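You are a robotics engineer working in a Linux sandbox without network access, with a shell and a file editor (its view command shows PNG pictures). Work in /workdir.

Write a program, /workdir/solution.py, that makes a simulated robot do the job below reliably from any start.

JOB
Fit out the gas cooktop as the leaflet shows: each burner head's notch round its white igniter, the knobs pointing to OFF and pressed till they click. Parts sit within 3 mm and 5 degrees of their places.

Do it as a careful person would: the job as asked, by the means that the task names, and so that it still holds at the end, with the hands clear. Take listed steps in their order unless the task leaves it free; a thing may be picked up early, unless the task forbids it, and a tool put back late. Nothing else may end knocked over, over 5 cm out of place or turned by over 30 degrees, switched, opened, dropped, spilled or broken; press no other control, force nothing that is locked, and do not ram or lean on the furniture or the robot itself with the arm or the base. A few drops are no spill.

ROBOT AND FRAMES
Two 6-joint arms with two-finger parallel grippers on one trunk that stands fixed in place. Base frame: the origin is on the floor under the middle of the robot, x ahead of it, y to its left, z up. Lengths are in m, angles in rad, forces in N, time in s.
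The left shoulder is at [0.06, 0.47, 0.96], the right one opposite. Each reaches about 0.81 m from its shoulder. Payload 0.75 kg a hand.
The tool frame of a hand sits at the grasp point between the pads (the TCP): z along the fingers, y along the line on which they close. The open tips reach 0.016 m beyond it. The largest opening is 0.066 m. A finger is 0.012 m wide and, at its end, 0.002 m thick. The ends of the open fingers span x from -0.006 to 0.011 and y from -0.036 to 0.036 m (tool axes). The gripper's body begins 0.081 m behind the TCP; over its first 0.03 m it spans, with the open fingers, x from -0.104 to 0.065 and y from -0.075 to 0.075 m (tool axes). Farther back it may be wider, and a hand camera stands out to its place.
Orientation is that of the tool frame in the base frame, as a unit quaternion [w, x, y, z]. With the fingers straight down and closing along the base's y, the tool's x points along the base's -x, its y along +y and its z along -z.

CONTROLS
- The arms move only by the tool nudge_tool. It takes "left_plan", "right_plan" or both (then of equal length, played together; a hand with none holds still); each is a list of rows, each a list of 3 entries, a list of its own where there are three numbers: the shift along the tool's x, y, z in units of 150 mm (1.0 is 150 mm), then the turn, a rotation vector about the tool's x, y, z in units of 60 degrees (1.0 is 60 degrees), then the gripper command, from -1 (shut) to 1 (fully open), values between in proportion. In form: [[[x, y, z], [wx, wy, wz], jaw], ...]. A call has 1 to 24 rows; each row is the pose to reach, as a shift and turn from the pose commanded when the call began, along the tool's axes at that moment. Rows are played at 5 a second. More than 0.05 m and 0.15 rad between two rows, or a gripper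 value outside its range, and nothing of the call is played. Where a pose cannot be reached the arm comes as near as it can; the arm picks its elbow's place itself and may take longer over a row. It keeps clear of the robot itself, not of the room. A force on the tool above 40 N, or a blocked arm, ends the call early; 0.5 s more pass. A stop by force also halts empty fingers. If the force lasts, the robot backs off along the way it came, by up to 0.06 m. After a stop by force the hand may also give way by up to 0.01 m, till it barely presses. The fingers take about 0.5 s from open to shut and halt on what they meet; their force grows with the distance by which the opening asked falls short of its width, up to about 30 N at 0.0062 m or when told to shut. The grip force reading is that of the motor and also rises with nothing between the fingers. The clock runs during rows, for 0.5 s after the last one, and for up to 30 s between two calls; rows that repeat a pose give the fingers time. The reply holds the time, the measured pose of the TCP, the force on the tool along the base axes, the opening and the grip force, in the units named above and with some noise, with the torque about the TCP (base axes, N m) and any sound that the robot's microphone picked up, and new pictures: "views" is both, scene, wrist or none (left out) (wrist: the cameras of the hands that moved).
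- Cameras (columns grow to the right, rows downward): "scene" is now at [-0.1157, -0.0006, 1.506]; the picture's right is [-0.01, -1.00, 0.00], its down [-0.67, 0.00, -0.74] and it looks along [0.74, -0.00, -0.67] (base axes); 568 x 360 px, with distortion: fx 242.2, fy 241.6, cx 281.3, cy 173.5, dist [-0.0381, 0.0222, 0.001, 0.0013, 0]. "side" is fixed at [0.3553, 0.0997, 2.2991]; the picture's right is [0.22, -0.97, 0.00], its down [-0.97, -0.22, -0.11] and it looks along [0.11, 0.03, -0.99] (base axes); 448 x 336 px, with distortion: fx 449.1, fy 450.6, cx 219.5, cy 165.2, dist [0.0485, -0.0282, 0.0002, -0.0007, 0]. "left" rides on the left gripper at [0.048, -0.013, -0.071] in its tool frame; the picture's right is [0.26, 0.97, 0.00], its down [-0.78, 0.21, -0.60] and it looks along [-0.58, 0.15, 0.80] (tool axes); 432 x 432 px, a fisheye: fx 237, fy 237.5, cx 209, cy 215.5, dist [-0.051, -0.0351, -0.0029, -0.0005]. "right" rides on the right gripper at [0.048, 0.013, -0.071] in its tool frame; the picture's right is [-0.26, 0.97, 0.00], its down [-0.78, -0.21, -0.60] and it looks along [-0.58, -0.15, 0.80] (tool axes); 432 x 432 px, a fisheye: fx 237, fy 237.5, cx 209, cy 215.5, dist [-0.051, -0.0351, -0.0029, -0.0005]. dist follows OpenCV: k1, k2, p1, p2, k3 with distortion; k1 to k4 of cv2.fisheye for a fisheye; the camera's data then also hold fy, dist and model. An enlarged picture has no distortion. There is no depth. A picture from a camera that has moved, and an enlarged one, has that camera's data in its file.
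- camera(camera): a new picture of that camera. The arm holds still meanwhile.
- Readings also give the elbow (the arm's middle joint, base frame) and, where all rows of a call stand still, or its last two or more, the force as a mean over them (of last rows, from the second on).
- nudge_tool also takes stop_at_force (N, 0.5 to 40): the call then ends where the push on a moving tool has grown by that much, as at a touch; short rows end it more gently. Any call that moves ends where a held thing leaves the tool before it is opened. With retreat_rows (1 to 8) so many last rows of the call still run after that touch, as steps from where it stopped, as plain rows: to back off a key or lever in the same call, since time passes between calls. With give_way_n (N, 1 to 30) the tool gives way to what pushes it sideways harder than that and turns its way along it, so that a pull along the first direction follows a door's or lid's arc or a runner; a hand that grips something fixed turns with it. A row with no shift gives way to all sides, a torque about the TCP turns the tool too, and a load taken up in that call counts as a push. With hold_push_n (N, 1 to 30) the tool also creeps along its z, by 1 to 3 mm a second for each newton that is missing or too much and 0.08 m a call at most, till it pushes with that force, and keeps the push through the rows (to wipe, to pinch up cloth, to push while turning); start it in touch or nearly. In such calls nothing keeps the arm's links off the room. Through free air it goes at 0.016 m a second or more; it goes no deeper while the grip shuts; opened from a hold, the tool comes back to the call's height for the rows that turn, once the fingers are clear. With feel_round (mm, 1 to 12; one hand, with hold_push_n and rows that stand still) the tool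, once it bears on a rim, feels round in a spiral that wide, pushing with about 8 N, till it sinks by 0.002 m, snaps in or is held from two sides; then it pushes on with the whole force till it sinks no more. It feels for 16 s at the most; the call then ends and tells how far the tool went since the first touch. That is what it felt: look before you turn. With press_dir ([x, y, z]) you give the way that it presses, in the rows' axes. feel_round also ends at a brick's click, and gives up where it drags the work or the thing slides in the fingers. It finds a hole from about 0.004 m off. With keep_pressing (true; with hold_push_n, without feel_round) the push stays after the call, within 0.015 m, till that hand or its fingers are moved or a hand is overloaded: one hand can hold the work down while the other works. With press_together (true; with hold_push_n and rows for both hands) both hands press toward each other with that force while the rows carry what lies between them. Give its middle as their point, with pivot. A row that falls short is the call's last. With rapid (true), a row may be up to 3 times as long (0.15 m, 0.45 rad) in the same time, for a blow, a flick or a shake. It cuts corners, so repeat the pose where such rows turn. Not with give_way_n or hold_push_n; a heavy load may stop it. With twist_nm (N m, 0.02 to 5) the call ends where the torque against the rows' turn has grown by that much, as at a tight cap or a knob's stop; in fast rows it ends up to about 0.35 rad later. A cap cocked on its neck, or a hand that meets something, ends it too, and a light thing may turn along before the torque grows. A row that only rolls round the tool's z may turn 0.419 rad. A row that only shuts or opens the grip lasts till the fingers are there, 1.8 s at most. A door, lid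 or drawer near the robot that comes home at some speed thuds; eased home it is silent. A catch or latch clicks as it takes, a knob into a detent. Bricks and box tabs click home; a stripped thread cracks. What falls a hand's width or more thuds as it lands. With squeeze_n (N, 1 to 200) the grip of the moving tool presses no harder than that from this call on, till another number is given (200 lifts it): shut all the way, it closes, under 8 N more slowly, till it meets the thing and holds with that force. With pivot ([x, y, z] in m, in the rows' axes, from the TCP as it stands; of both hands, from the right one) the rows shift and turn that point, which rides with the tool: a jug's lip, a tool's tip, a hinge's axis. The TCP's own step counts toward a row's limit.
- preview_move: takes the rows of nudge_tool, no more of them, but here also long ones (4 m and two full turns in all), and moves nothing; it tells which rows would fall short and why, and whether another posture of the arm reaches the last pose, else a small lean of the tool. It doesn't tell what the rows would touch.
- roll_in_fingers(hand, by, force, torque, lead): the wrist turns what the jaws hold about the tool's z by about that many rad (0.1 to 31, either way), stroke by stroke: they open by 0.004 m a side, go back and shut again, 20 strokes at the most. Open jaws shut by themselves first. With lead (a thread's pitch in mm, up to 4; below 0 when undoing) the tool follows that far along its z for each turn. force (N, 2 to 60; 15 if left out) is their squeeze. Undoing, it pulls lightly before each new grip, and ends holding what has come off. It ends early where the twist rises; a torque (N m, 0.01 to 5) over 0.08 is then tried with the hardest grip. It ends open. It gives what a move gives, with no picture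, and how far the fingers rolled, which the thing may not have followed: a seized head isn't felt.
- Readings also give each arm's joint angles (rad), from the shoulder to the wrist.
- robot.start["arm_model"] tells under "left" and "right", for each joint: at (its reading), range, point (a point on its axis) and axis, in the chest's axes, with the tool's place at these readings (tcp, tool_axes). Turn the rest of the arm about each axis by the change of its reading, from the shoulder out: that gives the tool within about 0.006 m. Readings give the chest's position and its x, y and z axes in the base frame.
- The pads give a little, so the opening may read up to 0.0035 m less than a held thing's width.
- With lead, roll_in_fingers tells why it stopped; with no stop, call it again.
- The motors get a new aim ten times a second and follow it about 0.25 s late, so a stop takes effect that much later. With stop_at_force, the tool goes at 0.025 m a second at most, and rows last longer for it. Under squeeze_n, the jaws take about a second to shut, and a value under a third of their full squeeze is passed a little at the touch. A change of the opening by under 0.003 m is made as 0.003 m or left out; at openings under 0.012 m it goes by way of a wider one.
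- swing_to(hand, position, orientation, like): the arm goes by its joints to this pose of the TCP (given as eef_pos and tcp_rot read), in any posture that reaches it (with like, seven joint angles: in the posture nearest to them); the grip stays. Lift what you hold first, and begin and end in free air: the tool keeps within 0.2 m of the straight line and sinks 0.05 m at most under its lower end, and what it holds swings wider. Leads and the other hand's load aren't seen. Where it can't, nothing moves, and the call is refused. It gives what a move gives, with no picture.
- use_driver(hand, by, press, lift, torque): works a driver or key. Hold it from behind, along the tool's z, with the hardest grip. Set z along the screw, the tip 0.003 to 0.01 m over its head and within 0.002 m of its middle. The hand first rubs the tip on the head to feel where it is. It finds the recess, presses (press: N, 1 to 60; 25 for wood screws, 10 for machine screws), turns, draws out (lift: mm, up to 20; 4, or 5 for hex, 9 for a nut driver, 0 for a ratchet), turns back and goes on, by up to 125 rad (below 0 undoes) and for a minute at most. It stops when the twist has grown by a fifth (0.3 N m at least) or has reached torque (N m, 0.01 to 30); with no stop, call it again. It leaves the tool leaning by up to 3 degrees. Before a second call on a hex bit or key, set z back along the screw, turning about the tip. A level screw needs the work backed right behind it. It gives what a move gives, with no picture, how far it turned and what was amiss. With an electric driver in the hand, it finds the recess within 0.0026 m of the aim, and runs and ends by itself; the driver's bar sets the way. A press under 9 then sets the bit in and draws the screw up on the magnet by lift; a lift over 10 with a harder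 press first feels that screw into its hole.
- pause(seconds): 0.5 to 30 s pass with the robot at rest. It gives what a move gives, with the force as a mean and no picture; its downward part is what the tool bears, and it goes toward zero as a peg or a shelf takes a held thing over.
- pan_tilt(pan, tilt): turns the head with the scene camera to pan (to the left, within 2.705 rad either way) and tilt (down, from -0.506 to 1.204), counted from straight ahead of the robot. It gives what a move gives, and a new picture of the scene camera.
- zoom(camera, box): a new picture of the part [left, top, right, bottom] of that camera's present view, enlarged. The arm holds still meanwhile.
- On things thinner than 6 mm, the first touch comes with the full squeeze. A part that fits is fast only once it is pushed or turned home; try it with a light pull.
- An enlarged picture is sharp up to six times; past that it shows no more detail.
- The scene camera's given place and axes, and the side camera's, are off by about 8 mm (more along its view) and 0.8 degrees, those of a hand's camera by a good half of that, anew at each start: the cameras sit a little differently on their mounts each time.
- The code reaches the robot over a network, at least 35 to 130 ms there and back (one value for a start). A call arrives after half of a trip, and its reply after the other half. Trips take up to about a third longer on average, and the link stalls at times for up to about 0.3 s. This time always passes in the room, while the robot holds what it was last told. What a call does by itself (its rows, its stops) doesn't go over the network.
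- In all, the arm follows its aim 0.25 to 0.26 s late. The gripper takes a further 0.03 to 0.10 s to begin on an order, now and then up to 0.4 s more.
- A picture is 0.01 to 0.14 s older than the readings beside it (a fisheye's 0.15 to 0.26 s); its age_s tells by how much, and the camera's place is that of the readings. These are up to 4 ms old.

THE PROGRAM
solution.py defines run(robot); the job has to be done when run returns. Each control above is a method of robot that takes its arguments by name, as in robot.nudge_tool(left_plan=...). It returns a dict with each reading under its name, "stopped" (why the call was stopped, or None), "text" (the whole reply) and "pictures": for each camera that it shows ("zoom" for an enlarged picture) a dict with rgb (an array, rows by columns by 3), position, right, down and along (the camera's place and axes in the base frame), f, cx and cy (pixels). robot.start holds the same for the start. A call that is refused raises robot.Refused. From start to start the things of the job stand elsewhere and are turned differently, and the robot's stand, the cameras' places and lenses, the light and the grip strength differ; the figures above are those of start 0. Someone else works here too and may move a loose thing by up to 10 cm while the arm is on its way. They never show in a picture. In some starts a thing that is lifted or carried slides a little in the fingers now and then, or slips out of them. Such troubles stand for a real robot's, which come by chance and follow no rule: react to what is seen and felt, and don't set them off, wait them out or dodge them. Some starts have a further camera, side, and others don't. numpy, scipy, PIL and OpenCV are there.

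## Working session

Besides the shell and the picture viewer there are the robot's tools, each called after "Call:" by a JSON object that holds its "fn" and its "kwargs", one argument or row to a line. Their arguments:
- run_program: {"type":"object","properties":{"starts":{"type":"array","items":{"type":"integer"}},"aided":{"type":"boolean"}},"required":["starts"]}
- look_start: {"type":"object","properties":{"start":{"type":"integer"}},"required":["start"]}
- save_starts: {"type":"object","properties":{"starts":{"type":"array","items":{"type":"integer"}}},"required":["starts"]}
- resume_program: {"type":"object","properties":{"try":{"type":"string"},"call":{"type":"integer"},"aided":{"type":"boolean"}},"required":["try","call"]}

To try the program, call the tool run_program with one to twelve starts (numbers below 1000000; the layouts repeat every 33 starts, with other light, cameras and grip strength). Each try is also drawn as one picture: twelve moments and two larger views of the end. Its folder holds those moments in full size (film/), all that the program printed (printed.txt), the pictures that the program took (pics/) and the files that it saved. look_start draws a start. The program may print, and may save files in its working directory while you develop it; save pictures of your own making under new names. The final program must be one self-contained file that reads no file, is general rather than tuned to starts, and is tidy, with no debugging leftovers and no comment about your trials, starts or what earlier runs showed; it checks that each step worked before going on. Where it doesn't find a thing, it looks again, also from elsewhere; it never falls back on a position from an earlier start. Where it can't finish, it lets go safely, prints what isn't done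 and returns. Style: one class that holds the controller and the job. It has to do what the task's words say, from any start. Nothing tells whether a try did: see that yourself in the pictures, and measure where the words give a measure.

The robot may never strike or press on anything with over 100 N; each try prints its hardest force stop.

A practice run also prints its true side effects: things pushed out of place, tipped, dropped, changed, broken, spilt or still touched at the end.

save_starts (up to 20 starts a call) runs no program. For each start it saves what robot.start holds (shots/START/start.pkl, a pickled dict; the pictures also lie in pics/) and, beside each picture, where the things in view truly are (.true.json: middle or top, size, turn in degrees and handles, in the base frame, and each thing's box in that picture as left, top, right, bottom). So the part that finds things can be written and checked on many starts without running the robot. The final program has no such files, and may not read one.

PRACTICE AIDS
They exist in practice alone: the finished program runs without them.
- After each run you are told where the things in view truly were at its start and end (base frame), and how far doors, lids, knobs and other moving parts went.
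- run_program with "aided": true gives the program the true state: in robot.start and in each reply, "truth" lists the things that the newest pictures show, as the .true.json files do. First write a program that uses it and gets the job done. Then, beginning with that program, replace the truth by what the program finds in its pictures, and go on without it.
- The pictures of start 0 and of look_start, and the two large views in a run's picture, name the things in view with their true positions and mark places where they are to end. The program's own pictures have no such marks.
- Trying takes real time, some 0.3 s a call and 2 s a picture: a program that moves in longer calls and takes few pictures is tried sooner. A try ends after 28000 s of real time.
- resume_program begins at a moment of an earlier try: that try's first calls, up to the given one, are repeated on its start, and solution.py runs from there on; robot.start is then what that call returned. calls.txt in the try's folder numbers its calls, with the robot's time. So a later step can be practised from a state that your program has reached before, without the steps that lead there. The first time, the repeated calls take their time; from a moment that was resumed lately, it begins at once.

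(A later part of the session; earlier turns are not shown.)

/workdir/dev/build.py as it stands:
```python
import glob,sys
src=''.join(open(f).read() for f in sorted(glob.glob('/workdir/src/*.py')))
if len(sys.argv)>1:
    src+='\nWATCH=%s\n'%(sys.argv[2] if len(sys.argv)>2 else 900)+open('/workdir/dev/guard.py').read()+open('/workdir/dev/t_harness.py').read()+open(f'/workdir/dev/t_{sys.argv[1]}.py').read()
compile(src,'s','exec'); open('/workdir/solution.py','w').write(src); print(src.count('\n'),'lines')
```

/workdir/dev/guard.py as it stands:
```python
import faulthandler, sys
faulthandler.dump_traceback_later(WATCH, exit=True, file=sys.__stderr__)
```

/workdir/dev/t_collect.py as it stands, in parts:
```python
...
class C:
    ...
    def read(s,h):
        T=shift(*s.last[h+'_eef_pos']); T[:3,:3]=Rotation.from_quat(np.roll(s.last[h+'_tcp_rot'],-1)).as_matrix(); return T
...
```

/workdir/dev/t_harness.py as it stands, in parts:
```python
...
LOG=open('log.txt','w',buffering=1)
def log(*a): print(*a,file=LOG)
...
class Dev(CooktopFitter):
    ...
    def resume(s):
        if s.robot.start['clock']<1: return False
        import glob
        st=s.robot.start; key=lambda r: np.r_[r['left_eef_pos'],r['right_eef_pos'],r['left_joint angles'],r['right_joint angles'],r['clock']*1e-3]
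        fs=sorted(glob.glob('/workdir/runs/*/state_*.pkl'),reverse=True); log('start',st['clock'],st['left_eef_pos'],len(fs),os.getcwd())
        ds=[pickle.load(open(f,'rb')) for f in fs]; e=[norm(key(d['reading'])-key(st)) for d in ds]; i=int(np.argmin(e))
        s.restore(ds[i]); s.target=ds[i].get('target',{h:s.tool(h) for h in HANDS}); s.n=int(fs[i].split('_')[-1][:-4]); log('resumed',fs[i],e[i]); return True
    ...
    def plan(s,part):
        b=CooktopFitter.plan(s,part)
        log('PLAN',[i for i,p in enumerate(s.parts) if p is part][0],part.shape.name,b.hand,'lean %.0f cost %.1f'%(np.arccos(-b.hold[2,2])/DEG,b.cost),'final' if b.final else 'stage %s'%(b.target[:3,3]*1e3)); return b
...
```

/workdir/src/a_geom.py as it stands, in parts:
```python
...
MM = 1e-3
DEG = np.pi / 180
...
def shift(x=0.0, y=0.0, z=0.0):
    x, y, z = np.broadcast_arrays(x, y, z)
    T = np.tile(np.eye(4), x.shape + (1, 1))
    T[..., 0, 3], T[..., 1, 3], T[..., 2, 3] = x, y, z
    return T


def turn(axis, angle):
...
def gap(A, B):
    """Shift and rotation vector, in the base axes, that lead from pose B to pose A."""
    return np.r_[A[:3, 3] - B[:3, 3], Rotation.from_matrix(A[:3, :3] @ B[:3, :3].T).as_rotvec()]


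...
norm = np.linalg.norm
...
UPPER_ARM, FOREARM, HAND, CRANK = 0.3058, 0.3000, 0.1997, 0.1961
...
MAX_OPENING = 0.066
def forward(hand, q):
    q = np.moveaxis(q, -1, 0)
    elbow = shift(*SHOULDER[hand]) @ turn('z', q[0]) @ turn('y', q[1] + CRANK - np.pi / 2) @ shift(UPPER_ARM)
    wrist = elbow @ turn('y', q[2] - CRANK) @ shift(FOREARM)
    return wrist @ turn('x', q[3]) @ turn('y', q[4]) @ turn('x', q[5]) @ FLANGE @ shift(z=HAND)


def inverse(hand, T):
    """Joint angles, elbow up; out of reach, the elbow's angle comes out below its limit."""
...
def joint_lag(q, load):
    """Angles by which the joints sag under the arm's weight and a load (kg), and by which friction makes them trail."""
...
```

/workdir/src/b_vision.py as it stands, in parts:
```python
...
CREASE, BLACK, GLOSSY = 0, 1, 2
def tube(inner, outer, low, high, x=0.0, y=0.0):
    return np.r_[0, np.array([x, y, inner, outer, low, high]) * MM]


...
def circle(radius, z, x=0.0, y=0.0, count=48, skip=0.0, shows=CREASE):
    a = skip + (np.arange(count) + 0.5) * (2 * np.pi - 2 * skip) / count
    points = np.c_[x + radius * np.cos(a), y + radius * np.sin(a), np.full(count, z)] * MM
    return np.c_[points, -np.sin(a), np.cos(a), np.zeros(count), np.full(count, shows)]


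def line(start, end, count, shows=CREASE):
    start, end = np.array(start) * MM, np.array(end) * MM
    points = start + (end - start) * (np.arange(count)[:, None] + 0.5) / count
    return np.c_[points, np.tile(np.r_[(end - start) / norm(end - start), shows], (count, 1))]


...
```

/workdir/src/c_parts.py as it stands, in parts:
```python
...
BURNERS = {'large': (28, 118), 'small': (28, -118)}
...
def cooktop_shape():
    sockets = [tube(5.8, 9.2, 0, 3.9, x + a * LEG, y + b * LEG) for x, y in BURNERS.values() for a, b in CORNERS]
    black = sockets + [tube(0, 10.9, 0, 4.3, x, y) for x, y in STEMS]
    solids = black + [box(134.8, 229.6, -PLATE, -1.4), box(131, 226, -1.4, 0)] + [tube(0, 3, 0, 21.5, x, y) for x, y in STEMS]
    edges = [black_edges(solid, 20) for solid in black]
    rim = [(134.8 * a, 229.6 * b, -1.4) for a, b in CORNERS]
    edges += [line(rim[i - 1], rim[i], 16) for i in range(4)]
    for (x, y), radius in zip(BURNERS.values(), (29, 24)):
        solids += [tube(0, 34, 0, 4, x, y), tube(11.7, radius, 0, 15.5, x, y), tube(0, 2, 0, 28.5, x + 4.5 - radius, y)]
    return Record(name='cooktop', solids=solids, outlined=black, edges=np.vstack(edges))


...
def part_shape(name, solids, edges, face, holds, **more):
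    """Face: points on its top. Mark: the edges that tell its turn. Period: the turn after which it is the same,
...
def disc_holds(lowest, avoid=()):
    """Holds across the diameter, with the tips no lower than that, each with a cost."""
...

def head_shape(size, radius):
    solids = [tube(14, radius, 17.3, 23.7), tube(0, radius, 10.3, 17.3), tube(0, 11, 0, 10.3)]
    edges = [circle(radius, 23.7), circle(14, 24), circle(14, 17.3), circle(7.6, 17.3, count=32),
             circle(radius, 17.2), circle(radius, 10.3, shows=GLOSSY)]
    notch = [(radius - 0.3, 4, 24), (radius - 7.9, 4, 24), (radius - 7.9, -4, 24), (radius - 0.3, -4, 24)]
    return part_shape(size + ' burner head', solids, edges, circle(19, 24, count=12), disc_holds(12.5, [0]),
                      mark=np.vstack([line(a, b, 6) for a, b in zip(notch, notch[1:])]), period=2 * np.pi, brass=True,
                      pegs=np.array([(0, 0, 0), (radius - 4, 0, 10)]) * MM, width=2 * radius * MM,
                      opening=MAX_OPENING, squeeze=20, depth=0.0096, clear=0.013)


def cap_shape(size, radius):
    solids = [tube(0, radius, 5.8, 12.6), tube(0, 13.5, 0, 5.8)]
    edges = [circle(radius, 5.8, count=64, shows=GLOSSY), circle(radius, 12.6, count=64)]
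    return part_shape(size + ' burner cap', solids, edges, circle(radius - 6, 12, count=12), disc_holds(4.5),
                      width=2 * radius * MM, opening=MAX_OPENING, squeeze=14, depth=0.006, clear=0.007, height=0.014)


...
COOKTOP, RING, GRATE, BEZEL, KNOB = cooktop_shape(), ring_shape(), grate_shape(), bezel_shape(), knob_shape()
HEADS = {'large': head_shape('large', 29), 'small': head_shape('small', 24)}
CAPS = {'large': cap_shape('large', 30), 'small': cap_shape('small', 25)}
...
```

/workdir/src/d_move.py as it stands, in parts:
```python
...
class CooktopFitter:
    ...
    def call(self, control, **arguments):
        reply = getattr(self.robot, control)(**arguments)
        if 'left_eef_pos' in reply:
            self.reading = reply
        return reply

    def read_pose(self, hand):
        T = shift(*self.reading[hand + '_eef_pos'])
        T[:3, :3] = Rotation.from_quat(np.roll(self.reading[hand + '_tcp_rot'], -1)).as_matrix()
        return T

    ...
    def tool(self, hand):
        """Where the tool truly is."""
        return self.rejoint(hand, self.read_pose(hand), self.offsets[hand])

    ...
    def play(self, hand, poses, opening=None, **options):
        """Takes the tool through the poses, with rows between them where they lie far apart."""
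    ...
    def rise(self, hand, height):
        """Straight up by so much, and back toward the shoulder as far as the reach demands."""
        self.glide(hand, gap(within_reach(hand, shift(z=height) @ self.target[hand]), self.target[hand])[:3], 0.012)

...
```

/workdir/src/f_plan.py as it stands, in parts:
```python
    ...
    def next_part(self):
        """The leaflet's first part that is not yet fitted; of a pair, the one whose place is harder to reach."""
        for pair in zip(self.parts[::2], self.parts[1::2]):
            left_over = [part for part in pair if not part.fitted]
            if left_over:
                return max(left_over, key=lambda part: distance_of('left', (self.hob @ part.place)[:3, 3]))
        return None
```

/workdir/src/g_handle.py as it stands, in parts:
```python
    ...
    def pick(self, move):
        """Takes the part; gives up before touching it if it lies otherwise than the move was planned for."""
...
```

```bash
cd /workdir; timeout 400 python3 dev/hb.py "[dict(r=0.6,ri=14.4,rb=7.8,zt=23.7,zm=16.8,zl=9.8),dict(r=0.6,ri=14.4,rb=7.8,zt=23.7,zm=17.2,zl=10.3),dict(r=0.6,ri=14.4,rb=7.9,zt=23.7,zm=16.4,zl=9.4),dict(r=0.7,ri=14.4,rb=7.8,zt=23.6,zm=16.8,zl=9.8),dict(r=0.5,rt=0.15,ri=14.4,rb=7.8,zt=23.5,zm=17,zl=10),dict(r=0.7,rt=-0.2,ri=14.4,rb=7.8,zt=23.8,zm=17,zl=10)]"
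```

```text
{'r': 0.6, 'ri': 14.4, 'rb': 7.8, 'zt': 23.7, 'zm': 16.8, 'zl': 9.8}
   0 [-0.42  0.12  0.13  0.18  0.85] [0.4  0.52 0.11]
   1 [-0.32  0.07  0.37 -0.13  0.89] [0.45 0.27 0.19]
{'r': 0.6, 'ri': 14.4, 'rb': 7.8, 'zt': 23.7, 'zm': 17.2, 'zl': 10.3}
   0 [-0.41  0.1   0.17 -0.16  0.87] [0.44 0.51 0.12]
   1 [-0.33  0.06  0.37 -0.13  0.89] [0.47 0.27 0.23]
{'r': 0.6, 'ri': 14.4, 'rb': 7.9, 'zt': 23.7, 'zm': 16.4, 'zl': 9.4}
   0 [-0.4   0.1   0.08  0.44  0.84] [0.31 0.5  0.14]
   1 [-0.32  0.07  0.34 -0.1   0.88] [0.48 0.27 0.19]
{'r': 0.7, 'ri': 14.4, 'rb': 7.8, 'zt': 23.6, 'zm': 16.8, 'zl': 9.8}
   0 [-0.19  0.1  -0.04  0.05  0.87] [0.35 0.5  0.1 ]
   1 [-0.18  0.09  0.2  -0.27  0.89] [0.4  0.26 0.12]
{'r': 0.5, 'rt': 0.15, 'ri': 14.4, 'rb': 7.8, 'zt': 23.5, 'zm': 17, 'zl': 10}
   0 [-0.44  0.05  0.17 -0.02  0.88] [0.51 0.53 0.16]
   1 [-0.27  0.07  0.36 -0.21  0.88] [0.47 0.25 0.19]
{'r': 0.7, 'rt': -0.2, 'ri': 14.4, 'rb': 7.8, 'zt': 23.8, 'zm': 17, 'zl': 10}
   0 [-0.46  0.14  0.15  0.32  0.85] [0.37 0.51 0.12]
   1 [-0.42  0.09  0.51 -0.06  0.89] [0.49 0.28 0.18]
```

```bash
cd /workdir; python3 - <<'E'
p='src/c_parts.py'; s=open(p).read()
a=s.index('def head_shape'); b=s.index('def cap_shape')
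s=s[:a]+'''def head_shape(size, radius):
    solids = [tube(14.4, radius, 17.3, 23.6), tube(0, radius, 10, 17.3), tube(0, 11, 0, 10)]
    edges = [circle(radius, 23.6), circle(14.4, 24), circle(14.4, 17.3), circle(7.8, 17.3, count=32),
             circle(radius, 17), circle(radius, 10, shows=GLOSSY)]
    notch = [(radius - 0.5, 4.1, 24), (radius - 8.2, 4.1, 24), (radius - 8.2, -4.1, 24), (radius - 0.5, -4.1, 24)]
    return part_shape(size + ' burner head', solids, edges, circle(19, 24, count=12), disc_holds(12.5, [0]),
                      mark=np.vstack([line(a, b, 6) for a, b in zip(notch, notch[1:])]), period=2 * np.pi, brass=True,
                      pegs=np.array([(0, 0, 0), (radius - 5, 0, 10)]) * MM, width=2 * radius * MM,
                      opening=MAX_OPENING, squeeze=20, depth=0.0096, clear=0.013)


'''+s[b:]
s=s.replace("head_shape('large', 29), 'small': head_shape('small', 24)","head_shape('large', 29.7), 'small': head_shape('small', 24.7)")
s=s.replace("zip(BURNERS.values(), (29, 24))","zip(BURNERS.values(), (29.5, 24.5))").replace("x + 4.5 - radius","x + 5 - radius")
open(p,'w').write(s)
E
cat > dev/fr2.py <<'E'
exec(open('/workdir/dev/off.py').read())
def jac(h,q):
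    T=forward(h,q); return np.stack([gap(forward(h,q+1e-5*e),T)/1e-5 for e in np.eye(6)],1)
R=[]
for f in glob.glob('/workdir/runs/020*/fr.pkl'):
    for h,Q,q,F in pickle.load(open(f,'rb')):
        J=jac(h,q); tau=-J[:3].T@np.array(F); sag,fr=joint_lag(q,0); R.append(np.r_[tau[:3],(Q[-1]-q+sag)[:3]/DEG,fr[:3]/DEG,q[2],norm(F)])
R=np.array(R); print(len(R))
for j in range(3):
    k=(R[:,j]@R[:,3+j])/(R[:,3+j]@R[:,3+j]); print(j,'Nm/deg %.2f'%k,'resid %.2f'%np.std(R[:,j]-k*R[:,3+j]),'tau pct',np.percentile(np.abs(R[:,j]),[50,90,100]),'fr',R[:,6+j].mean())
i=np.argsort(-R[:,-1])[:12]; print(R[i])
E
timeout 100 python3 dev/fr2.py
```

```text
648
0 Nm/deg 0.84 resid 0.44 tau pct [0.32 0.85 1.83] fr 0.258686428873363
1 Nm/deg 0.71 resid 1.19 tau pct [0.83 2.4  3.85] fr 0.6934573221603275
2 Nm/deg 4.34 resid 1.41 tau pct [2.47 3.66 5.33] fr 0.4278092991912729
[[ 0.08  1.17  5.04 -0.19 -1.19  1.17  0.2   0.99  0.46  0.78 25.91]
 [-0.27  1.22  4.9  -0.18 -0.58 -0.08  0.2   0.99  0.46  0.78 24.93]
 [ 0.47  1.48  5.    0.06 -1.4   1.42  0.2   0.99  0.47  0.81 24.2 ]
 [ 0.39 -2.19 -5.06  0.51  0.79 -0.22  0.2   0.98  0.46  0.76 22.8 ]
 [-0.24 -2.48 -5.33  0.26  1.44 -1.5   0.2   0.98  0.46  0.8  22.69]
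 [ 0.49 -1.86 -4.86  0.37  1.07 -0.93  0.2   0.98  0.46  0.79 22.14]
 [ 0.08  1.4   5.03 -0.26 -0.47 -0.12  0.22  0.82  0.41  0.88 21.69]
 [ 0.46 -2.37 -4.98  0.47  1.35 -1.29  0.2   0.98  0.46  0.78 21.3 ]
 [-0.38  1.32  4.63 -0.29 -0.55 -0.03  0.22  0.82  0.41  0.89 19.79]
 [ 0.04  0.04  3.3  -0.13 -1.5   1.51  0.2   0.99  0.46  0.79 19.58]
 [-0.38 -2.28 -4.92  0.02  1.23 -1.01  0.22  0.81  0.41  0.84 19.52]
 [-0.26 -2.54 -4.83  0.23  1.26 -1.06  0.2   0.94  0.45  0.79 19.3 ]]
```

```bash
cd /workdir; cat > dev/fr2.py <<'E'
exec(open('/workdir/dev/off.py').read())
def jac(h,q,back):
    f=lambda q: forward(h,q)@shift(z=-back)
    T=f(q); return np.stack([gap(f(q+1e-5*e),T)/1e-5 for e in np.eye(6)],1)
for back in (0,0.07,0.14,HAND):
  R=[]
  for f in glob.glob('/workdir/runs/020*/fr.pkl'):
    for k,(h,Q,q,F) in enumerate(pickle.load(open(f,'rb'))):
        J=jac(h,q,back); tau=-J[:3].T@np.array(F); sag,fr=joint_lag(q,0); R.append(np.r_[tau[:3],(Q[-1]-q+sag)[:3]/DEG,fr[:3]/DEG,q[2],norm(F),k//2%12,np.sign(Q[-1]-Q[0])[:3]])
  R=np.array(R); print(back,len(R))
  for j in range(3):
    k=(R[:,j]@R[:,3+j])/(R[:,3+j]@R[:,3+j]); m=np.isin(R[:,11],(1,2,3)); print(j,'Nm/deg %.2f'%k,'resid %.2f'%np.std(R[:,j]-k*R[:,3+j]),'tau pct',np.percentile(np.abs(R[:,j]),[50,90,100]),'moving',(R[m,j]*R[m,12+j]).mean(),(R[m,j]*R[m,12+j]).std())
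print(R[0:48:2,:12])
E
timeout 100 python3 dev/fr2.py
```

```text
0 648
0 Nm/deg 0.84 resid 0.44 tau pct [0.32 0.85 1.83] moving 0.21774985857248494 0.486056934339791
1 Nm/deg 0.71 resid 1.19 tau pct [0.83 2.4  3.85] moving 0.4213220348275664 1.2859818183673273
2 Nm/deg 4.34 resid 1.41 tau pct [2.47 3.66 5.33] moving 2.654353169433386 0.9925619298137104
0.07 648
0 Nm/deg 0.80 resid 0.35 tau pct [0.29 0.7  1.53] moving 0.21050763360801006 0.3795989602262469
1 Nm/deg 1.27 resid 0.83 tau pct [0.9  2.23 3.65] moving 0.8728261799239585 0.9213807261920434
2 Nm/deg 3.48 resid 1.10 tau pct [2.04 2.85 3.88] moving 2.1285472268285455 0.6776896814638244
0.14 648
0 Nm/deg 0.76 resid 0.29 tau pct [0.26 0.61 1.23] moving 0.20326540864481327 0.2938085351178767
1 Nm/deg 1.83 resid 0.55 tau pct [1.21 2.25 3.55] moving 1.3243303250242056 0.6467163999688572
2 Nm/deg 2.62 resid 0.82 tau pct [1.59 2.05 2.45] moving 1.602741284220566 0.40276802963566655
0.1997 648
0 Nm/deg 0.73 resid 0.26 tau pct [0.26 0.55 1.03] moving 0.19708882535705835 0.25341565552834033
1 Nm/deg 2.31 resid 0.51 tau pct [1.53 2.62 3.51] moving 1.709398860195762 0.5886441611755178
2 Nm/deg 1.89 resid 0.65 tau pct [1.17 1.54 2.01] moving 1.154303930313484 0.2995409816080323
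[[-0.24  0.95 -1.12 -0.26  0.42 -0.29  0.32  0.49  0.41  1.88  7.44  0.  ]
 [-0.14  1.46 -0.25 -0.25  0.88 -0.48  0.29  0.59  0.4   1.82  5.63  1.  ]
 [ 0.17  1.19  1.09  0.41  0.72  0.55  0.29  0.58  0.39  1.86  3.73  2.  ]
 [ 0.08 -2.14 -1.43 -0.02 -0.87 -0.21  0.29  0.59  0.4   1.81  5.4   3.  ]
 [-0.05 -2.4  -1.71 -0.27 -0.84 -0.36  0.29  0.6   0.4   1.8   6.22  4.  ]
 [-0.24 -1.79 -1.34 -0.3  -0.76 -0.35  0.29  0.6   0.4   1.8   4.78  5.  ]
 [ 0.41  0.4   1.11  0.21  0.32  0.61  0.29  0.6   0.41  1.8   4.45  6.  ]
 [ 0.11  1.18  1.27  0.29  0.62  0.44  0.29  0.6   0.4   1.81  4.26  7.  ]
 [-0.14  1.11  0.95  0.34  0.71  0.33  0.29  0.6   0.4   1.82  3.25  8.  ]
 [-0.15  1.25  1.29  0.27  0.8   0.29  0.29  0.59  0.4   1.83  4.32  9.  ]
 [ 0.2   1.21  1.13  0.31  0.56  0.72  0.29  0.59  0.4   1.83  3.83 10.  ]
 [ 0.12  1.33  1.2   0.26  0.77  0.25  0.29  0.58  0.39  1.85  4.09 11.  ]
 [ 0.12  1.56 -1.07  0.25  1.11 -0.9   0.25  0.72  0.41  1.38 11.32  0.  ]
 [ 0.09  0.96 -1.33  0.23  0.9  -0.36  0.22  0.82  0.41  0.88 17.84  1.  ]
 [-0.58  1.58 -1.06  0.02  1.23 -1.01  0.22  0.81  0.41  0.84 19.52  2.  ]
 [ 0.05 -2.93  0.7  -0.26 -0.47 -0.12  0.22  0.82  0.41  0.88 21.69  3.  ]
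 [-0.44 -2.63  0.68 -0.29 -0.55 -0.03  0.22  0.82  0.41  0.89 19.79  4.  ]
 [ 0.04 -3.51  0.08 -0.32 -0.74  0.25  0.22  0.82  0.41  0.89 18.63  5.  ]
 [-0.17 -1.09 -0.79  0.26  0.29 -0.75  0.22  0.82  0.41  0.89  3.12  6.  ]
 [-0.2   0.68 -1.12  0.28  0.65 -0.59  0.22  0.82  0.41  0.88 14.38  7.  ]
 [ 0.22  1.12 -1.15  0.28  1.18 -1.04  0.22  0.82  0.41  0.88 16.83  8.  ]
 [-0.08  2.02 -0.82  0.32  1.29 -1.13  0.22  0.82  0.41  0.87 18.39  9.  ]
 [ 0.24  1.83 -0.8   0.25  0.96 -0.52  0.22  0.82  0.41  0.86 17.72 10.  ]
 [ 0.31  1.28 -1.15  0.17  0.7  -0.1   0.22  0.82  0.41  0.84 18.78 11.  ]]
```

```bash
cd /workdir; cat > dev/t_a.py <<'E'
def run(robot):
    s=Dev(robot); s.resume(); p=s.next_part(); m=s.plan(p); s.pick(m); h=m.hand
    def tau():
        q=inverse(h,s.read_pose(h)); f=lambda q: forward(h,q)@shift(z=-HAND)
        J=np.stack([gap(f(q+1e-5*e),f(q))/1e-5 for e in np.eye(6)],1); F=np.array(s.reading[h+'_wrist_force'])
        return 'q %s F %s |%.0f| tau %s'%(np.round(q[1:3],3).tolist(),F,norm(F),np.round(-J[:3].T@F,2)[:3].tolist())
    def go(tag,qs):
        try: s.play(h,list(forward(h,np.array(qs)))); log(s.n,tag,tau()); return True
        except Setback as e: log(s.n,tag,'STOPPED',str(e)[:20],tau()); return False
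    try:
        s.rise(h,0.06); T0=s.target[h]; q0=inverse(h,T0); log(q0)
        def at(q3,dz=0):
            q=q0.copy(); q[1]-=(q3-q0[2])*0.495+dz/0.56; q[2]=q3; q[4]=q0[4]-(q[1]+q[2]-q0[1]-q0[2]); return q
        cur=lambda: inverse(h,s.target[h])
        for rate in (0.012,0.04):
            for a in (1.1,0.95,0.85,0.75,0.65,0.55,0.45,0.55,0.65,0.75,0.85,0.95,1.1,1.3):
                for k in range(2):
                    q=cur(); n=int(abs(a-q[2])/rate)+1
                    if go('radial %.3f %.2f'%(rate,a),np.linspace(q,at(a),n+1)[1:]): break
    except Exception: traceback.print_exc(file=LOG); print('EXC')
E
python3 dev/build.py a 900; grep MARK runs/028_start0/log.txt | tail -3
```

```text
1356 lines
=== MARK 172 small burner cap t 291.4 cpu 39
=== MARK 194 large burner cap t 322.1 cpu 39
=== MARK 207 setback t 347.1 cpu 40
```

Call:
{"fn": "resume_program", "kwargs": {
  "try": "028_start0",
  "call": 194,
  "aided": true
}}

```text
start 0: the program ran to its end; ended at 409 s after 55 calls; force stops 36, the hardest at 40 N; side effects: hob grate small is still touched; picture: runs/029_start0/film.png
truly, at the start (base frame, m): gas cooktop middle [0.57, 0.16, 0.777], turned -90.0 degrees; drip ring middle [0.449, 0.623, 0.747], turned -31.0 degrees; large burner head middle [0.376, -0.051, 0.752], turned 12.0 degrees; large burner cap middle [0.372, 0.239, 0.747], turned -180.0 degrees; burner grate middle [0.647, 0.569, 0.765], turned -84.0 degrees; knob bezel middle [0.368, 0.464, 0.744], turned -73.0 degrees; drip ring middle [0.436, -0.292, 0.747], turned 1.0 degrees; small burner head middle [0.372, 0.353, 0.752], turned 156.0 degrees; small burner cap middle [0.372, 0.059, 0.747], turned -93.0 degrees; burner grate middle [0.66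, -0.257, 0.765], turned 43.0 degrees; knob bezel middle [0.462, -0.168, 0.744], turned -98.0 degrees; control knob middle [0.46, 0.458, 0.752], turned -98.0 degrees; control knob middle [0.366, 0.156, 0.752], turned 108.0 degrees
truly, at the end (base frame, m): gas cooktop middle [0.57, 0.16, 0.777], turned -90.0 degrees; drip ring middle [0.599, 0.277, 0.793], turned -105.0 degrees; large burner head middle [0.598, 0.278, 0.804], turned -90.0 degrees; large burner cap middle [0.597, 0.278, 0.817], turned 91.0 degrees; burner grate middle [0.647, 0.569, 0.765], turned -84.0 degrees; knob bezel middle [0.368, 0.464, 0.744], turned -73.0 degrees; drip ring middle [0.599, 0.043, 0.793], turned 110.0 degrees; small burner head middle [0.599, 0.042, 0.804], turned -91.0 degrees; small burner cap middle [0.599, 0.042, 0.817], turned -137.0 degrees; burner grate middle [0.683, -0.243, 0.768], turned 45.0 degrees; knob bezel middle [0.462, -0.168, 0.744], turned -98.0 degrees; control knob middle [0.46, 0.458, 0.752], turned -98.0 degrees; control knob middle [0.366, 0.156, 0.752], turned 108.0 degrees
```

```bash
cd /workdir; grep -v "TEXT\|STOP stop" runs/029_start0/log.txt | cut -c1-170 | tail -50
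```

```text
198    miss [ 0.2 -1.8 -0.2] F [2.7, 0.2, 3.5]
199  part grate [0.0 0.1 -0.4 | -0.1 0.1 0.0] sup 0.97 98
200    miss [-0.4 -0.4 -0.2] F [2.0, 1.4, 2.7]
[ 0.2  0.7  1.2  0.3  0.8 -0.7]
204 radial 0.012 1.10 q [0.757, 1.096] F [-18.   -3.8  -4.1] |19| tau [-0.4, -0.49, -2.72]
205 radial 0.012 0.95 q [0.831, 0.945] F [-20.1  -4.9  -4.9] |21| tau [-0.1, -0.72, -2.71]
206 radial 0.012 0.85 q [0.885, 0.835] F [-22.2  -5.2  -6.1] |24| tau [-0.23, -1.2, -2.83]
207 radial 0.012 0.75 q [0.934, 0.737] F [-23.7  -5.4  -5.7] |25| tau [-0.33, -0.84, -2.43]
208 radial 0.012 0.65 q [0.981, 0.64] F [-23.7  -5.7  -5.8] |25| tau [-0.16, -0.88, -2.1]
209 radial 0.012 0.55 q [1.029, 0.556] F [ 9.1  2.5 -3.3] |10| tau [-0.11, -2.88, -0.95]
210 radial 0.012 0.45 q [1.077, 0.448] F [-13.4  -3.4  -2.5] |14| tau [0.01, -0.05, -0.56]
211 radial 0.012 0.55 STOPPED stopped in row 8 (ri q [1.082, 0.489] F [-22.4  -6.2  -4.5] |24| tau [0.31, -0.62, -1.35]
212 radial 0.012 0.55 STOPPED stopped in row 3 (ri q [1.093, 0.522] F [-23.3  -5.5  -5. ] |24| tau [-0.21, -1.25, -1.82]
213 radial 0.012 0.65 STOPPED stopped in row 3 (ri q [1.089, 0.547] F [-12.2  -2.6  -2.1] |13| tau [-0.27, -0.41, -0.87]
214 radial 0.012 0.65 STOPPED stopped in row 4 (ri q [1.087, 0.571] F [-2.  -0.7 -2.1] |3| tau [0.11, -1.12, -0.68]
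215 radial 0.012 0.75 STOPPED stopped in row 4 (ri q [1.088, 0.595] F [-1.7 -0.8 -3.2] |4| tau [0.21, -1.79, -1.02]
216 radial 0.012 0.75 STOPPED stopped in row 4 (ri q [1.094, 0.614] F [-0.1 -0.4 -1.9] |2| tau [0.21, -1.11, -0.57]
217 radial 0.012 0.85 STOPPED stopped in row 3 (ri q [1.078, 0.666] F [-4.4 -0.2 -3.6] |6| tau [-0.52, -1.95, -1.29]
218 radial 0.012 0.85 STOPPED stopped in row 4 (ri q [1.073, 0.682] F [-7.8 -1.7 -2.1] |8| tau [-0.16, -0.95, -1.06]
219 radial 0.012 0.95 STOPPED stopped in row 4 (ri q [1.068, 0.7] F [-3.3 -1.3 -1.7] |4| tau [0.26, -0.88, -0.71]
220 radial 0.012 0.95 STOPPED stopped in row 3 (ri q [1.066, 0.703] F [ 2.   1.6 -1.1] |3| tau [-0.62, -0.72, -0.19]
221 radial 0.012 1.10 STOPPED stopped in row 4 (ri q [1.06, 0.719] F [ 5.1  0.5 -1.2] |5| tau [0.46, -0.87, -0.04]
222 radial 0.012 1.10 STOPPED stopped in row 4 (ri q [1.053, 0.735] F [ 0.4  0.5 -1.9] |2| tau [-0.22, -1.12, -0.52]
223 radial 0.012 1.30 STOPPED stopped in row 5 (ri q [1.042, 0.759] F [-20.2  -5.2  -0.1] |21| tau [-0.01, 0.6, -1.46]
224 radial 0.012 1.30 STOPPED stopped in row 4 (ri q [1.04, 0.766] F [-2.2 -0.2 -1.8] |3| tau [-0.21, -0.98, -0.68]
225 radial 0.040 1.10 STOPPED stopped in row 4 (ri q [1.028, 0.804] F [-10.6  -2.2  -2.8] |11| tau [-0.3, -1.33, -1.65]
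226 radial 0.040 1.10 STOPPED stopped in row 4 (ri q [1.02, 0.832] F [-17.4  -5.3  -3.4] |19| tau [0.47, -1.53, -2.49]
227 radial 0.040 0.95 STOPPED stopped in row 3 (ri q [1.016, 0.858] F [-12.9  -2.8  -2.3] |13| tau [-0.27, -1.08, -1.84]
228 radial 0.040 0.95 STOPPED stopped in row 3 (ri q [1.012, 0.871] F [-8.7 -2.2 -1.5] |9| tau [-0.02, -0.71, -1.25]
229 radial 0.040 0.85 STOPPED stopped in row 4 (ri q [1.002, 0.871] F [-3.  -0.7  0.1] |3| tau [-0.04, 0.13, -0.25]
230 radial 0.040 0.85 STOPPED stopped in row 3 (ri q [0.995, 0.88] F [ 4.1  0.8 -1.6] |4| tau [0.14, -1.01, -0.08]
231 radial 0.040 0.75 STOPPED stopped in row 5 (ri q [0.996, 0.794] F [2.1 0.1 0.1] |2| tau [0.24, -0.04, 0.16]
232 radial 0.040 0.75 STOPPED stopped in row 3 (ri q [0.991, 0.804] F [ 2.8 -0.2 -2. ] |3| tau [0.51, -1.28, -0.41]
233 radial 0.040 0.65 q [0.987, 0.64] F [ 29.5   8.4 -15.9] |35| tau [-0.51, -12.28, -4.24]
234 radial 0.040 0.55 q [1.017, 0.505] F [-23.1  -5.6  -5.8] |24| tau [-0.15, -0.52, -1.4]
235 radial 0.040 0.45 q [1.05, 0.443] F [-23.4  -6.4  -5.7] |25| tau [0.25, -0.43, -1.14]
236 radial 0.040 0.55 STOPPED stopped in row 3 (ri q [1.06, 0.497] F [-24.8  -7.   -6.4] |27| tau [0.43, -1.23, -1.81]
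237 radial 0.040 0.55 STOPPED stopped in row 2 (ri q [1.058, 0.526] F [-10.3  -2.2  -4.8] |12| tau [-0.22, -1.88, -1.48]
238 radial 0.040 0.65 STOPPED stopped in row 3 (ri q [1.057, 0.566] F [-6.6 -1.4 -3.8] |8| tau [-0.15, -1.7, -1.24]
239 radial 0.040 0.65 STOPPED stopped in row 3 (ri q [1.057, 0.597] F [ 4.2  1.7 -2. ] |5| tau [-0.37, -1.5, -0.49]
240 radial 0.040 0.75 STOPPED stopped in row 3 (ri q [1.06, 0.644] F [-22.7  -4.8  -3.7] |23| tau [-0.52, -0.9, -2.02]
241 radial 0.040 0.75 STOPPED stopped in row 3 (ri q [1.064, 0.672] F [-20.4  -5.7  -4.4] |22| tau [0.32, -1.65, -2.35]
242 radial 0.040 0.85 STOPPED stopped in row 3 (ri q [1.057, 0.717] F [-14.2  -3.5  -3.4] |15| tau [-0.04, -1.48, -1.89]
243 radial 0.040 0.85 STOPPED stopped in row 3 (ri q [1.061, 0.715] F [-1.1 -0.4 -1.9] |2| tau [0.07, -1.07, -0.63]
244 radial 0.040 0.95 STOPPED stopped in row 3 (ri q [1.052, 0.764] F [-2.1 -0.5 -2. ] |3| tau [-0.02, -1.11, -0.74]
245 radial 0.040 0.95 STOPPED stopped in row 4 (ri q [1.042, 0.786] F [-7.  -1.2 -1. ] |7| tau [-0.33, -0.41, -0.83]
246 radial 0.040 1.10 STOPPED stopped in row 4 (ri q [1.025, 0.833] F [-11.7  -2.2  -3.3] |12| tau [-0.44, -1.66, -1.96]
247 radial 0.040 1.10 STOPPED stopped in row 4 (ri q [1.01, 0.872] F [-8.  -1.7 -3.1] |9| tau [-0.2, -1.63, -1.64]
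248 radial 0.040 1.30 STOPPED stopped in row 5 (ri q [0.96, 0.932] F [-17.6  -4.7  -2.3] |18| tau [0.12, -0.78, -2.38]
249 radial 0.040 1.30 STOPPED stopped in row 3 (ri q [0.956, 0.976] F [-11.7  -3.2  -2.1] |12| tau [0.12, -0.95, -1.87]
```

View /workdir/runs/029_start0/film.png

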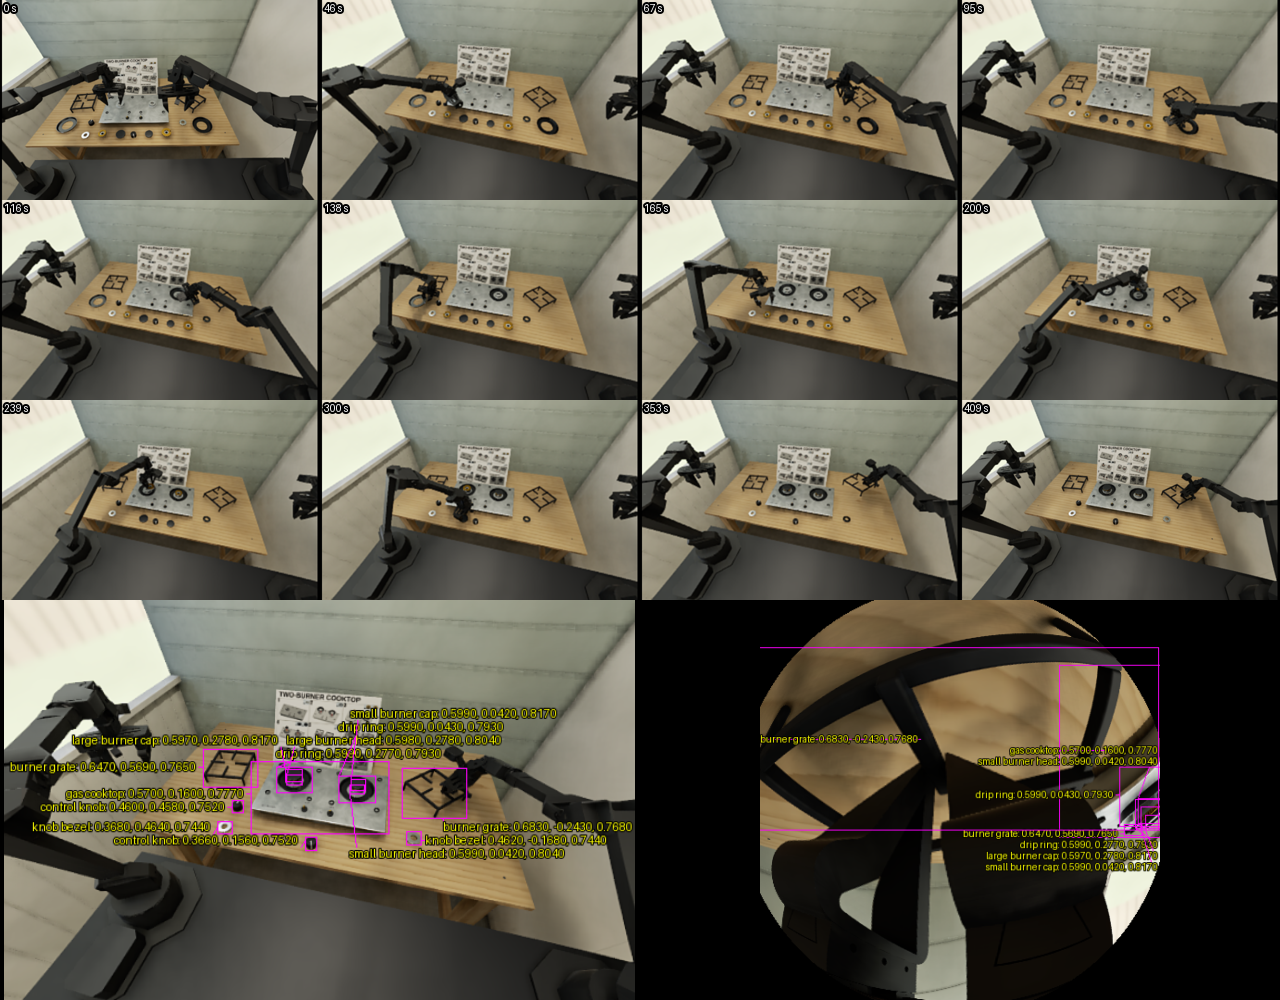

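```bash
cd /workdir; cat > dev/t_a.py <<'E'
def run(robot):
    s=Dev(robot); s.resume(); p=s.next_part(); m=s.plan(p); s.pick(m); h=m.hand
    cur=lambda: inverse(h,s.target[h])
    def tau():
        q=inverse(h,s.read_pose(h)); F=np.array(s.reading[h+'_wrist_force']); R=turn('z',q[0])[:3,:3]
        return 'cmd-q %s err %s Fr,t,z %s M %s'%(np.round((inverse(h,s.command[h])-q)[1:3]/DEG,2).tolist(),np.round((q+s.offsets[h]-cur())[1:3]/DEG,2).tolist(),F@R,np.round(np.array(s.reading[h+'_moment'])@R,2)[1])
    def go(tag,qs):
        try: s.play(h,list(forward(h,np.array(qs)))); log(s.n,tag,tau()); return True
        except Setback as e: log(s.n,tag,'STOPPED',str(e)[11:16],tau()); return False
    try:
        s.rise(h,0.12); T0=s.target[h]; q0=inverse(h,T0); log(q0)
        def at(q3):
            q=q0.copy(); q[1]-=(q3-q0[2])*0.495; q[2]=q3; q[4]=q0[4]-(q[1]+q[2]-q0[1]-q0[2]); return q
        d=lambda a,b: np.array([0,a,b,0,-a-b,0])*DEG
        for a in (1.15,0.95,0.75,0.55):
            go('to %.2f'%a,np.linspace(cur(),at(a),12)[1:]); go('down',np.linspace(cur(),cur()+d(0.5,0.5),3)[1:])
            for tag,st in [('both up',(-.5,-.5))]*3+[('sh up',(-.5,0))]*2+[('both up fast',(-2,-2))]+[('both down',(1,1))]*2+[('el close',(0,1))]+[('in',(-.3,.6))]*3:
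                if not go('  '+tag,[cur()+d(*st)]*1): go('   re',[cur()+d(0.2,0.2)])
    except Exception: traceback.print_exc(file=LOG); print('EXC')
E
python3 dev/build.py a 900
```

```text
1355 lines
```

Call:
{"fn": "resume_program", "kwargs": {
  "try": "028_start0",
  "call": 194
}}

```text
start 0: the program ran to its end; ended at 395 s after 65 calls; force stops 0; side effects: hob grate small is still touched; picture: runs/030_start0/film.png
truly, at the start (base frame, m): gas cooktop middle [0.57, 0.16, 0.777], turned -90.0 degrees; drip ring middle [0.449, 0.623, 0.747], turned -31.0 degrees; large burner head middle [0.376, -0.051, 0.752], turned 12.0 degrees; large burner cap middle [0.372, 0.239, 0.747], turned -180.0 degrees; burner grate middle [0.647, 0.569, 0.765], turned -84.0 degrees; knob bezel middle [0.368, 0.464, 0.744], turned -73.0 degrees; drip ring middle [0.436, -0.292, 0.747], turned 1.0 degrees; small burner head middle [0.372, 0.353, 0.752], turned 156.0 degrees; small burner cap middle [0.372, 0.059, 0.747], turned -93.0 degrees; burner grate middle [0.66, -0.257, 0.765], turned 43.0 degrees; knob bezel middle [0.462, -0.168, 0.744], turned -98.0 degrees; control knob middle [0.46, 0.458, 0.752], turned -98.0 degrees; control knob middle [0.366, 0.156, 0.752], turned 108.0 degrees
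truly, at the end (base frame, m): gas cooktop middle [0.57, 0.16, 0.777], turned -90.0 degrees; drip ring middle [0.599, 0.277, 0.793], turned -105.0 degrees; large burner head middle [0.598, 0.278, 0.804], turned -90.0 degrees; large burner cap middle [0.597, 0.278, 0.817], turned 91.0 degrees; burner grate middle [0.647, 0.569, 0.765], turned -84.0 degrees; knob bezel middle [0.368, 0.464, 0.744], turned -73.0 degrees; drip ring middle [0.599, 0.043, 0.793], turned 110.0 degrees; small burner head middle [0.599, 0.042, 0.804], turned -91.0 degrees; small burner cap middle [0.599, 0.042, 0.817], turned -137.0 degrees; burner grate middle [0.702, -0.238, 0.938], turned 48.0 degrees; knob bezel middle [0.462, -0.168, 0.744], turned -98.0 degrees; control knob middle [0.46, 0.458, 0.752], turned -98.0 degrees; control knob middle [0.366, 0.156, 0.752], turned 108.0 degrees
```

```bash
cd /workdir; grep -v "TEXT\|STOP stop" runs/030_start0/log.txt | cut -c1-170 | tail -66
```

```text
start 322.2 [0.5993, 0.2765, 0.8664] 85 /workdir/runs/030_start0
resumed /workdir/runs/028_start0/state_194.pkl 0.0002828427124745682
PLAN 7 grate right lean 30 cost 10.8 stage [560.   50.  786.7]
197  part grate [0.7 0.7 -0.6 | -0.1 0.0 0.1] sup 0.94 136
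198    miss [-0.4 -0.7 -0.4] F [1.3, 0.7, 3.3]
199  part grate [-0.2 0.3 -0.8 | 0.0 -0.0 -0.1] sup 0.97 104
200    miss [-0.4 -0.9 -0.3] F [1.9, 1.4, 2.8]
[ 0.2  0.6  1.2  0.3  0.9 -0.6]
204 to 1.15 cmd-q [-1.6, -1.02] err [-0.12, -0.42] Fr,t,z [-2.1  0.2 -4.3] M 0.12
205 down cmd-q [-1.0, -1.14] err [-0.27, 0.62] Fr,t,z [-6.6  0.1 -3.5] M 0.01
206   both up cmd-q [-3.1, -1.88] err [0.04, 0.44] Fr,t,z [  5.8   0.5 -10. ] M 0.15
207   both up cmd-q [-3.03, -1.77] err [-0.02, 0.32] Fr,t,z [  2.9  -0.1 -11.3] M -0.02
208   both up cmd-q [-2.96, -1.77] err [-0.09, 0.32] Fr,t,z [  3.7   1.2 -11.2] M -0.03
209   sh up cmd-q [-3.03, -1.77] err [0.0, 0.32] Fr,t,z [  3.2   0.1 -11.7] M -0.06
210   sh up cmd-q [-3.2, -1.49] err [0.18, 0.04] Fr,t,z [  4.1   0.1 -11.1] M -0.01
211   both up fast cmd-q [-2.92, -1.74] err [-0.06, 0.27] Fr,t,z [  2.5   1.6 -11. ] M 0.02
212   both down cmd-q [-1.01, -1.04] err [-0.22, 0.5] Fr,t,z [ 0.1 -0.4 -0.8] M 0.31
213   both down cmd-q [-0.98, -0.97] err [-0.26, 0.44] Fr,t,z [ 0.5  0.8 -0.6] M 0.33
214   el close cmd-q [-1.15, -1.0] err [-0.09, 0.47] Fr,t,z [ 2.3  1.1 -0.2] M 0.31
215   in cmd-q [-3.18, -0.73] err [0.18, 0.2] Fr,t,z [13.5  0.3 -7.9] M -0.02
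216   in cmd-q [-3.31, -0.3] err [0.31, -0.23] Fr,t,z [20.3 -1.  -6.8] M 0.23
217   in cmd-q [-3.15, -0.53] err [0.15, 0.0] Fr,t,z [20.6  0.7 -5.3] M 0.29
218 to 0.95 cmd-q [-1.25, -1.42] err [-0.08, -0.05] Fr,t,z [-19.9   0.6  -7.4] M -0.02
219 down cmd-q [-1.16, -0.51] err [-0.18, -0.03] Fr,t,z [ 1.3  0.5 -0.6] M 0.3
220   both up cmd-q [-3.39, -1.83] err [0.19, 0.37] Fr,t,z [  4.6  -0.  -11.7] M 0.01
221   both up cmd-q [-3.25, -1.58] err [0.06, 0.11] Fr,t,z [  3.3   0.1 -11.2] M -0.0
222   both up cmd-q [-3.12, -1.91] err [-0.06, 0.44] Fr,t,z [  6.7   1.2 -11.2] M 0.0
223   sh up cmd-q [-3.24, -1.74] err [0.07, 0.27] Fr,t,z [  3.6  -0.6 -11.1] M -0.04
224   sh up cmd-q [-3.33, -1.67] err [0.18, 0.21] Fr,t,z [  4.1  -0.3 -11.3] M -0.07
225   both up fast cmd-q [-3.17, -1.68] err [0.06, 0.21] Fr,t,z [ 3.5  0.  -9.8] M -0.04
226   both down cmd-q [-1.01, -0.56] err [-0.29, 0.02] Fr,t,z [ 1.   0.9 -0.5] M 0.3
227   both down cmd-q [-1.26, -0.27] err [-0.05, -0.27] Fr,t,z [-4.4  0.1 -3.6] M 0.21
228   el close cmd-q [-1.24, -0.55] err [-0.07, 0.01] Fr,t,z [ 1.8 -0.1 -0.7] M 0.35
229   in cmd-q [-3.37, -0.55] err [0.22, 0.01] Fr,t,z [24.  -0.9 -5. ] M 0.27
230   in cmd-q [-3.53, -0.24] err [0.38, -0.3] Fr,t,z [24.8  1.4 -4.8] M 0.2
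231   in cmd-q [-3.36, -0.52] err [0.22, -0.02] Fr,t,z [24.   0.2 -4.4] M 0.33
232 to 0.75 cmd-q [-0.87, -2.28] err [-0.51, 0.82] Fr,t,z [-22.3  -0.5  -7.5] M -0.02
233 down cmd-q [-1.15, -0.9] err [-0.25, 0.36] Fr,t,z [-6.8  0.3 -2.3] M 0.17
234   both up cmd-q [-3.27, -1.92] err [-0.04, 0.45] Fr,t,z [  4.8  -0.2 -10.3] M -0.01
235   both up cmd-q [-2.93, -2.32] err [-0.37, 0.85] Fr,t,z [ 8.3  0.9 -9.5] M 0.0
236   both up cmd-q [-3.27, -1.97] err [-0.02, 0.5] Fr,t,z [  4.7   0.3 -11.9] M 0.0
237   sh up cmd-q [-3.48, -1.41] err [0.2, -0.06] Fr,t,z [  4.7  -0.6 -11.6] M -0.02
238   sh up cmd-q [-3.4, -1.41] err [0.13, -0.06] Fr,t,z [12.4  0.1 -7.6] M 0.14
239   both up fast cmd-q [-3.17, -1.47] err [-0.05, 0.01] Fr,t,z [12.5  0.4 -5.9] M 0.07
240   both down cmd-q [-0.36, -2.2] err [-1.0, 1.67] Fr,t,z [ 0.7  0.  -0.4] M 0.29
241   both down cmd-q [-0.63, -1.82] err [-0.73, 1.28] Fr,t,z [ 0.2 -0.1 -0.7] M 0.33
242   el close cmd-q [-0.54, -2.04] err [-0.83, 1.5] Fr,t,z [ 0.9  0.1 -0.9] M 0.34
243   in cmd-q [-2.95, -1.15] err [-0.32, 0.61] Fr,t,z [ 1.6  0.4 -8.7] M -0.02
244   in cmd-q [-3.29, -0.37] err [0.03, -0.17] Fr,t,z [ 1.2 -1.5 -9.3] M -0.01
245   in cmd-q [-3.51, 0.11] err [0.26, -0.66] Fr,t,z [23.4 -0.6 -3.7] M 0.3
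246 to 0.55 cmd-q [-0.83, -2.62] err [-0.61, 1.16] Fr,t,z [-24.8  -0.2  -8.2] M -0.0
247 down cmd-q [-1.42, -1.11] err [-0.02, 0.57] Fr,t,z [-22.1   0.2  -6.6] M 0.0
248   both up cmd-q [-3.95, -0.51] err [0.55, -0.95] Fr,t,z [ 2.5 -0.9 -9.8] M -0.0
249   both up cmd-q [-4.09, 0.12] err [0.7, -1.58] Fr,t,z [ 0.6  0.  -9.4] M 0.04
250   both up cmd-q [-4.19, -0.18] err [0.81, -1.28] Fr,t,z [10.7  0.7 -8.6] M -0.04
251   sh up cmd-q [-3.65, -0.59] err [0.28, -0.86] Fr,t,z [29.2 -0.2 -2.9] M 0.29
252   sh up cmd-q [-3.73, -0.08] err [0.37, -1.37] Fr,t,z [-2.   1.1 -9.5] M 0.04
253   both up fast cmd-q [-5.31, -1.35] err [2.0, -0.08] Fr,t,z [36.3  0.6 -7.5] M 0.04
254   both down cmd-q [-2.32, -0.39] err [0.91, -0.14] Fr,t,z [13.5  0.5 -0.6] M 0.35
255   both down cmd-q [-1.24, -0.89] err [-0.18, 0.36] Fr,t,z [ 3.7 -0.2  0.4] M 0.33
256   el close cmd-q [-1.44, -0.29] err [0.02, -0.24] Fr,t,z [-2.6 -0.2 -1.5] M 0.18
257   in cmd-q [-3.18, -1.72] err [-0.18, 1.18] Fr,t,z [25.6  0.8 -3.3] M 0.22
258   in cmd-q [-3.5, -0.94] err [0.15, 0.4] Fr,t,z [11.1  0.5 -7.8] M -0.02
259   in cmd-q [-3.69, -0.5] err [0.34, -0.04] Fr,t,z [24.4  0.1 -3.8] M 0.22
```

```bash
cd /workdir; cat > dev/t_a.py <<'E'
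def run(robot):
    s=Dev(robot); s.resume(); p=s.next_part(); m=s.plan(p); s.pick(m); h=m.hand
    cur=lambda: inverse(h,s.target[h])
    def tau():
        q=inverse(h,s.read_pose(h)); F=np.array(s.reading[h+'_wrist_force']); R=turn('z',q[0])[:3,:3]
        return 't %.1f q %s err %s dz %.1f Fr,t,z %s'%(s.reading['clock'],np.round(q[1:3]/DEG,2).tolist(),np.round((q+s.offsets[h]-cur())[1:3]/DEG,2).tolist(),(s.tool(h)-s.target[h])[2,3]*1e3,F@R)
    def go(tag,qs):
        try: s.play(h,list(forward(h,np.array(qs)))); log(s.n,tag,tau()); return True
        except Setback as e: log(s.n,tag,'STOPPED',str(e)[11:16],tau()); return False
    try:
        s.rise(h,0.10); T0=s.target[h]; q0=inverse(h,T0); log(q0)
        def at(q2,q3):
            q=q0.copy(); q[1]=q2; q[2]=q3; q[4]=q0[4]-(q[1]+q[2]-q0[1]-q0[2]); return q
        d=lambda a,b: np.array([0,a,b,0,-a-b,0])*DEG
        for a,b in ((0.8,0.95),(0.86,0.85),(0.92,0.75),(0.98,0.65),(1.04,0.55)):
            go('to %.2f %.2f'%(a,b),np.linspace(cur(),at(a,b),12)[1:]); go('down',np.linspace(cur(),cur()+d(0.5,0.5),3)[1:])
            for tag,st,n in [('el up',(0,-1),1),('both up',(-1,-.3),1),('both up 3 rows',(-3,-.5),3)]:
                ok=go('  '+tag,np.linspace(cur(),cur()+d(*st),n+1)[1:])
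                if not ok: break
                if n or 1:
                    if (s.tool(h)-s.target[h])[2,3]<-0.004:
                        for k in range(2): s.call('pause',seconds=1); log(s.n,'      pause',tau())
            if not ok: break
    except Exception: traceback.print_exc(file=LOG); print('EXC')
E
python3 dev/build.py a 900
```

```text
1360 lines
```

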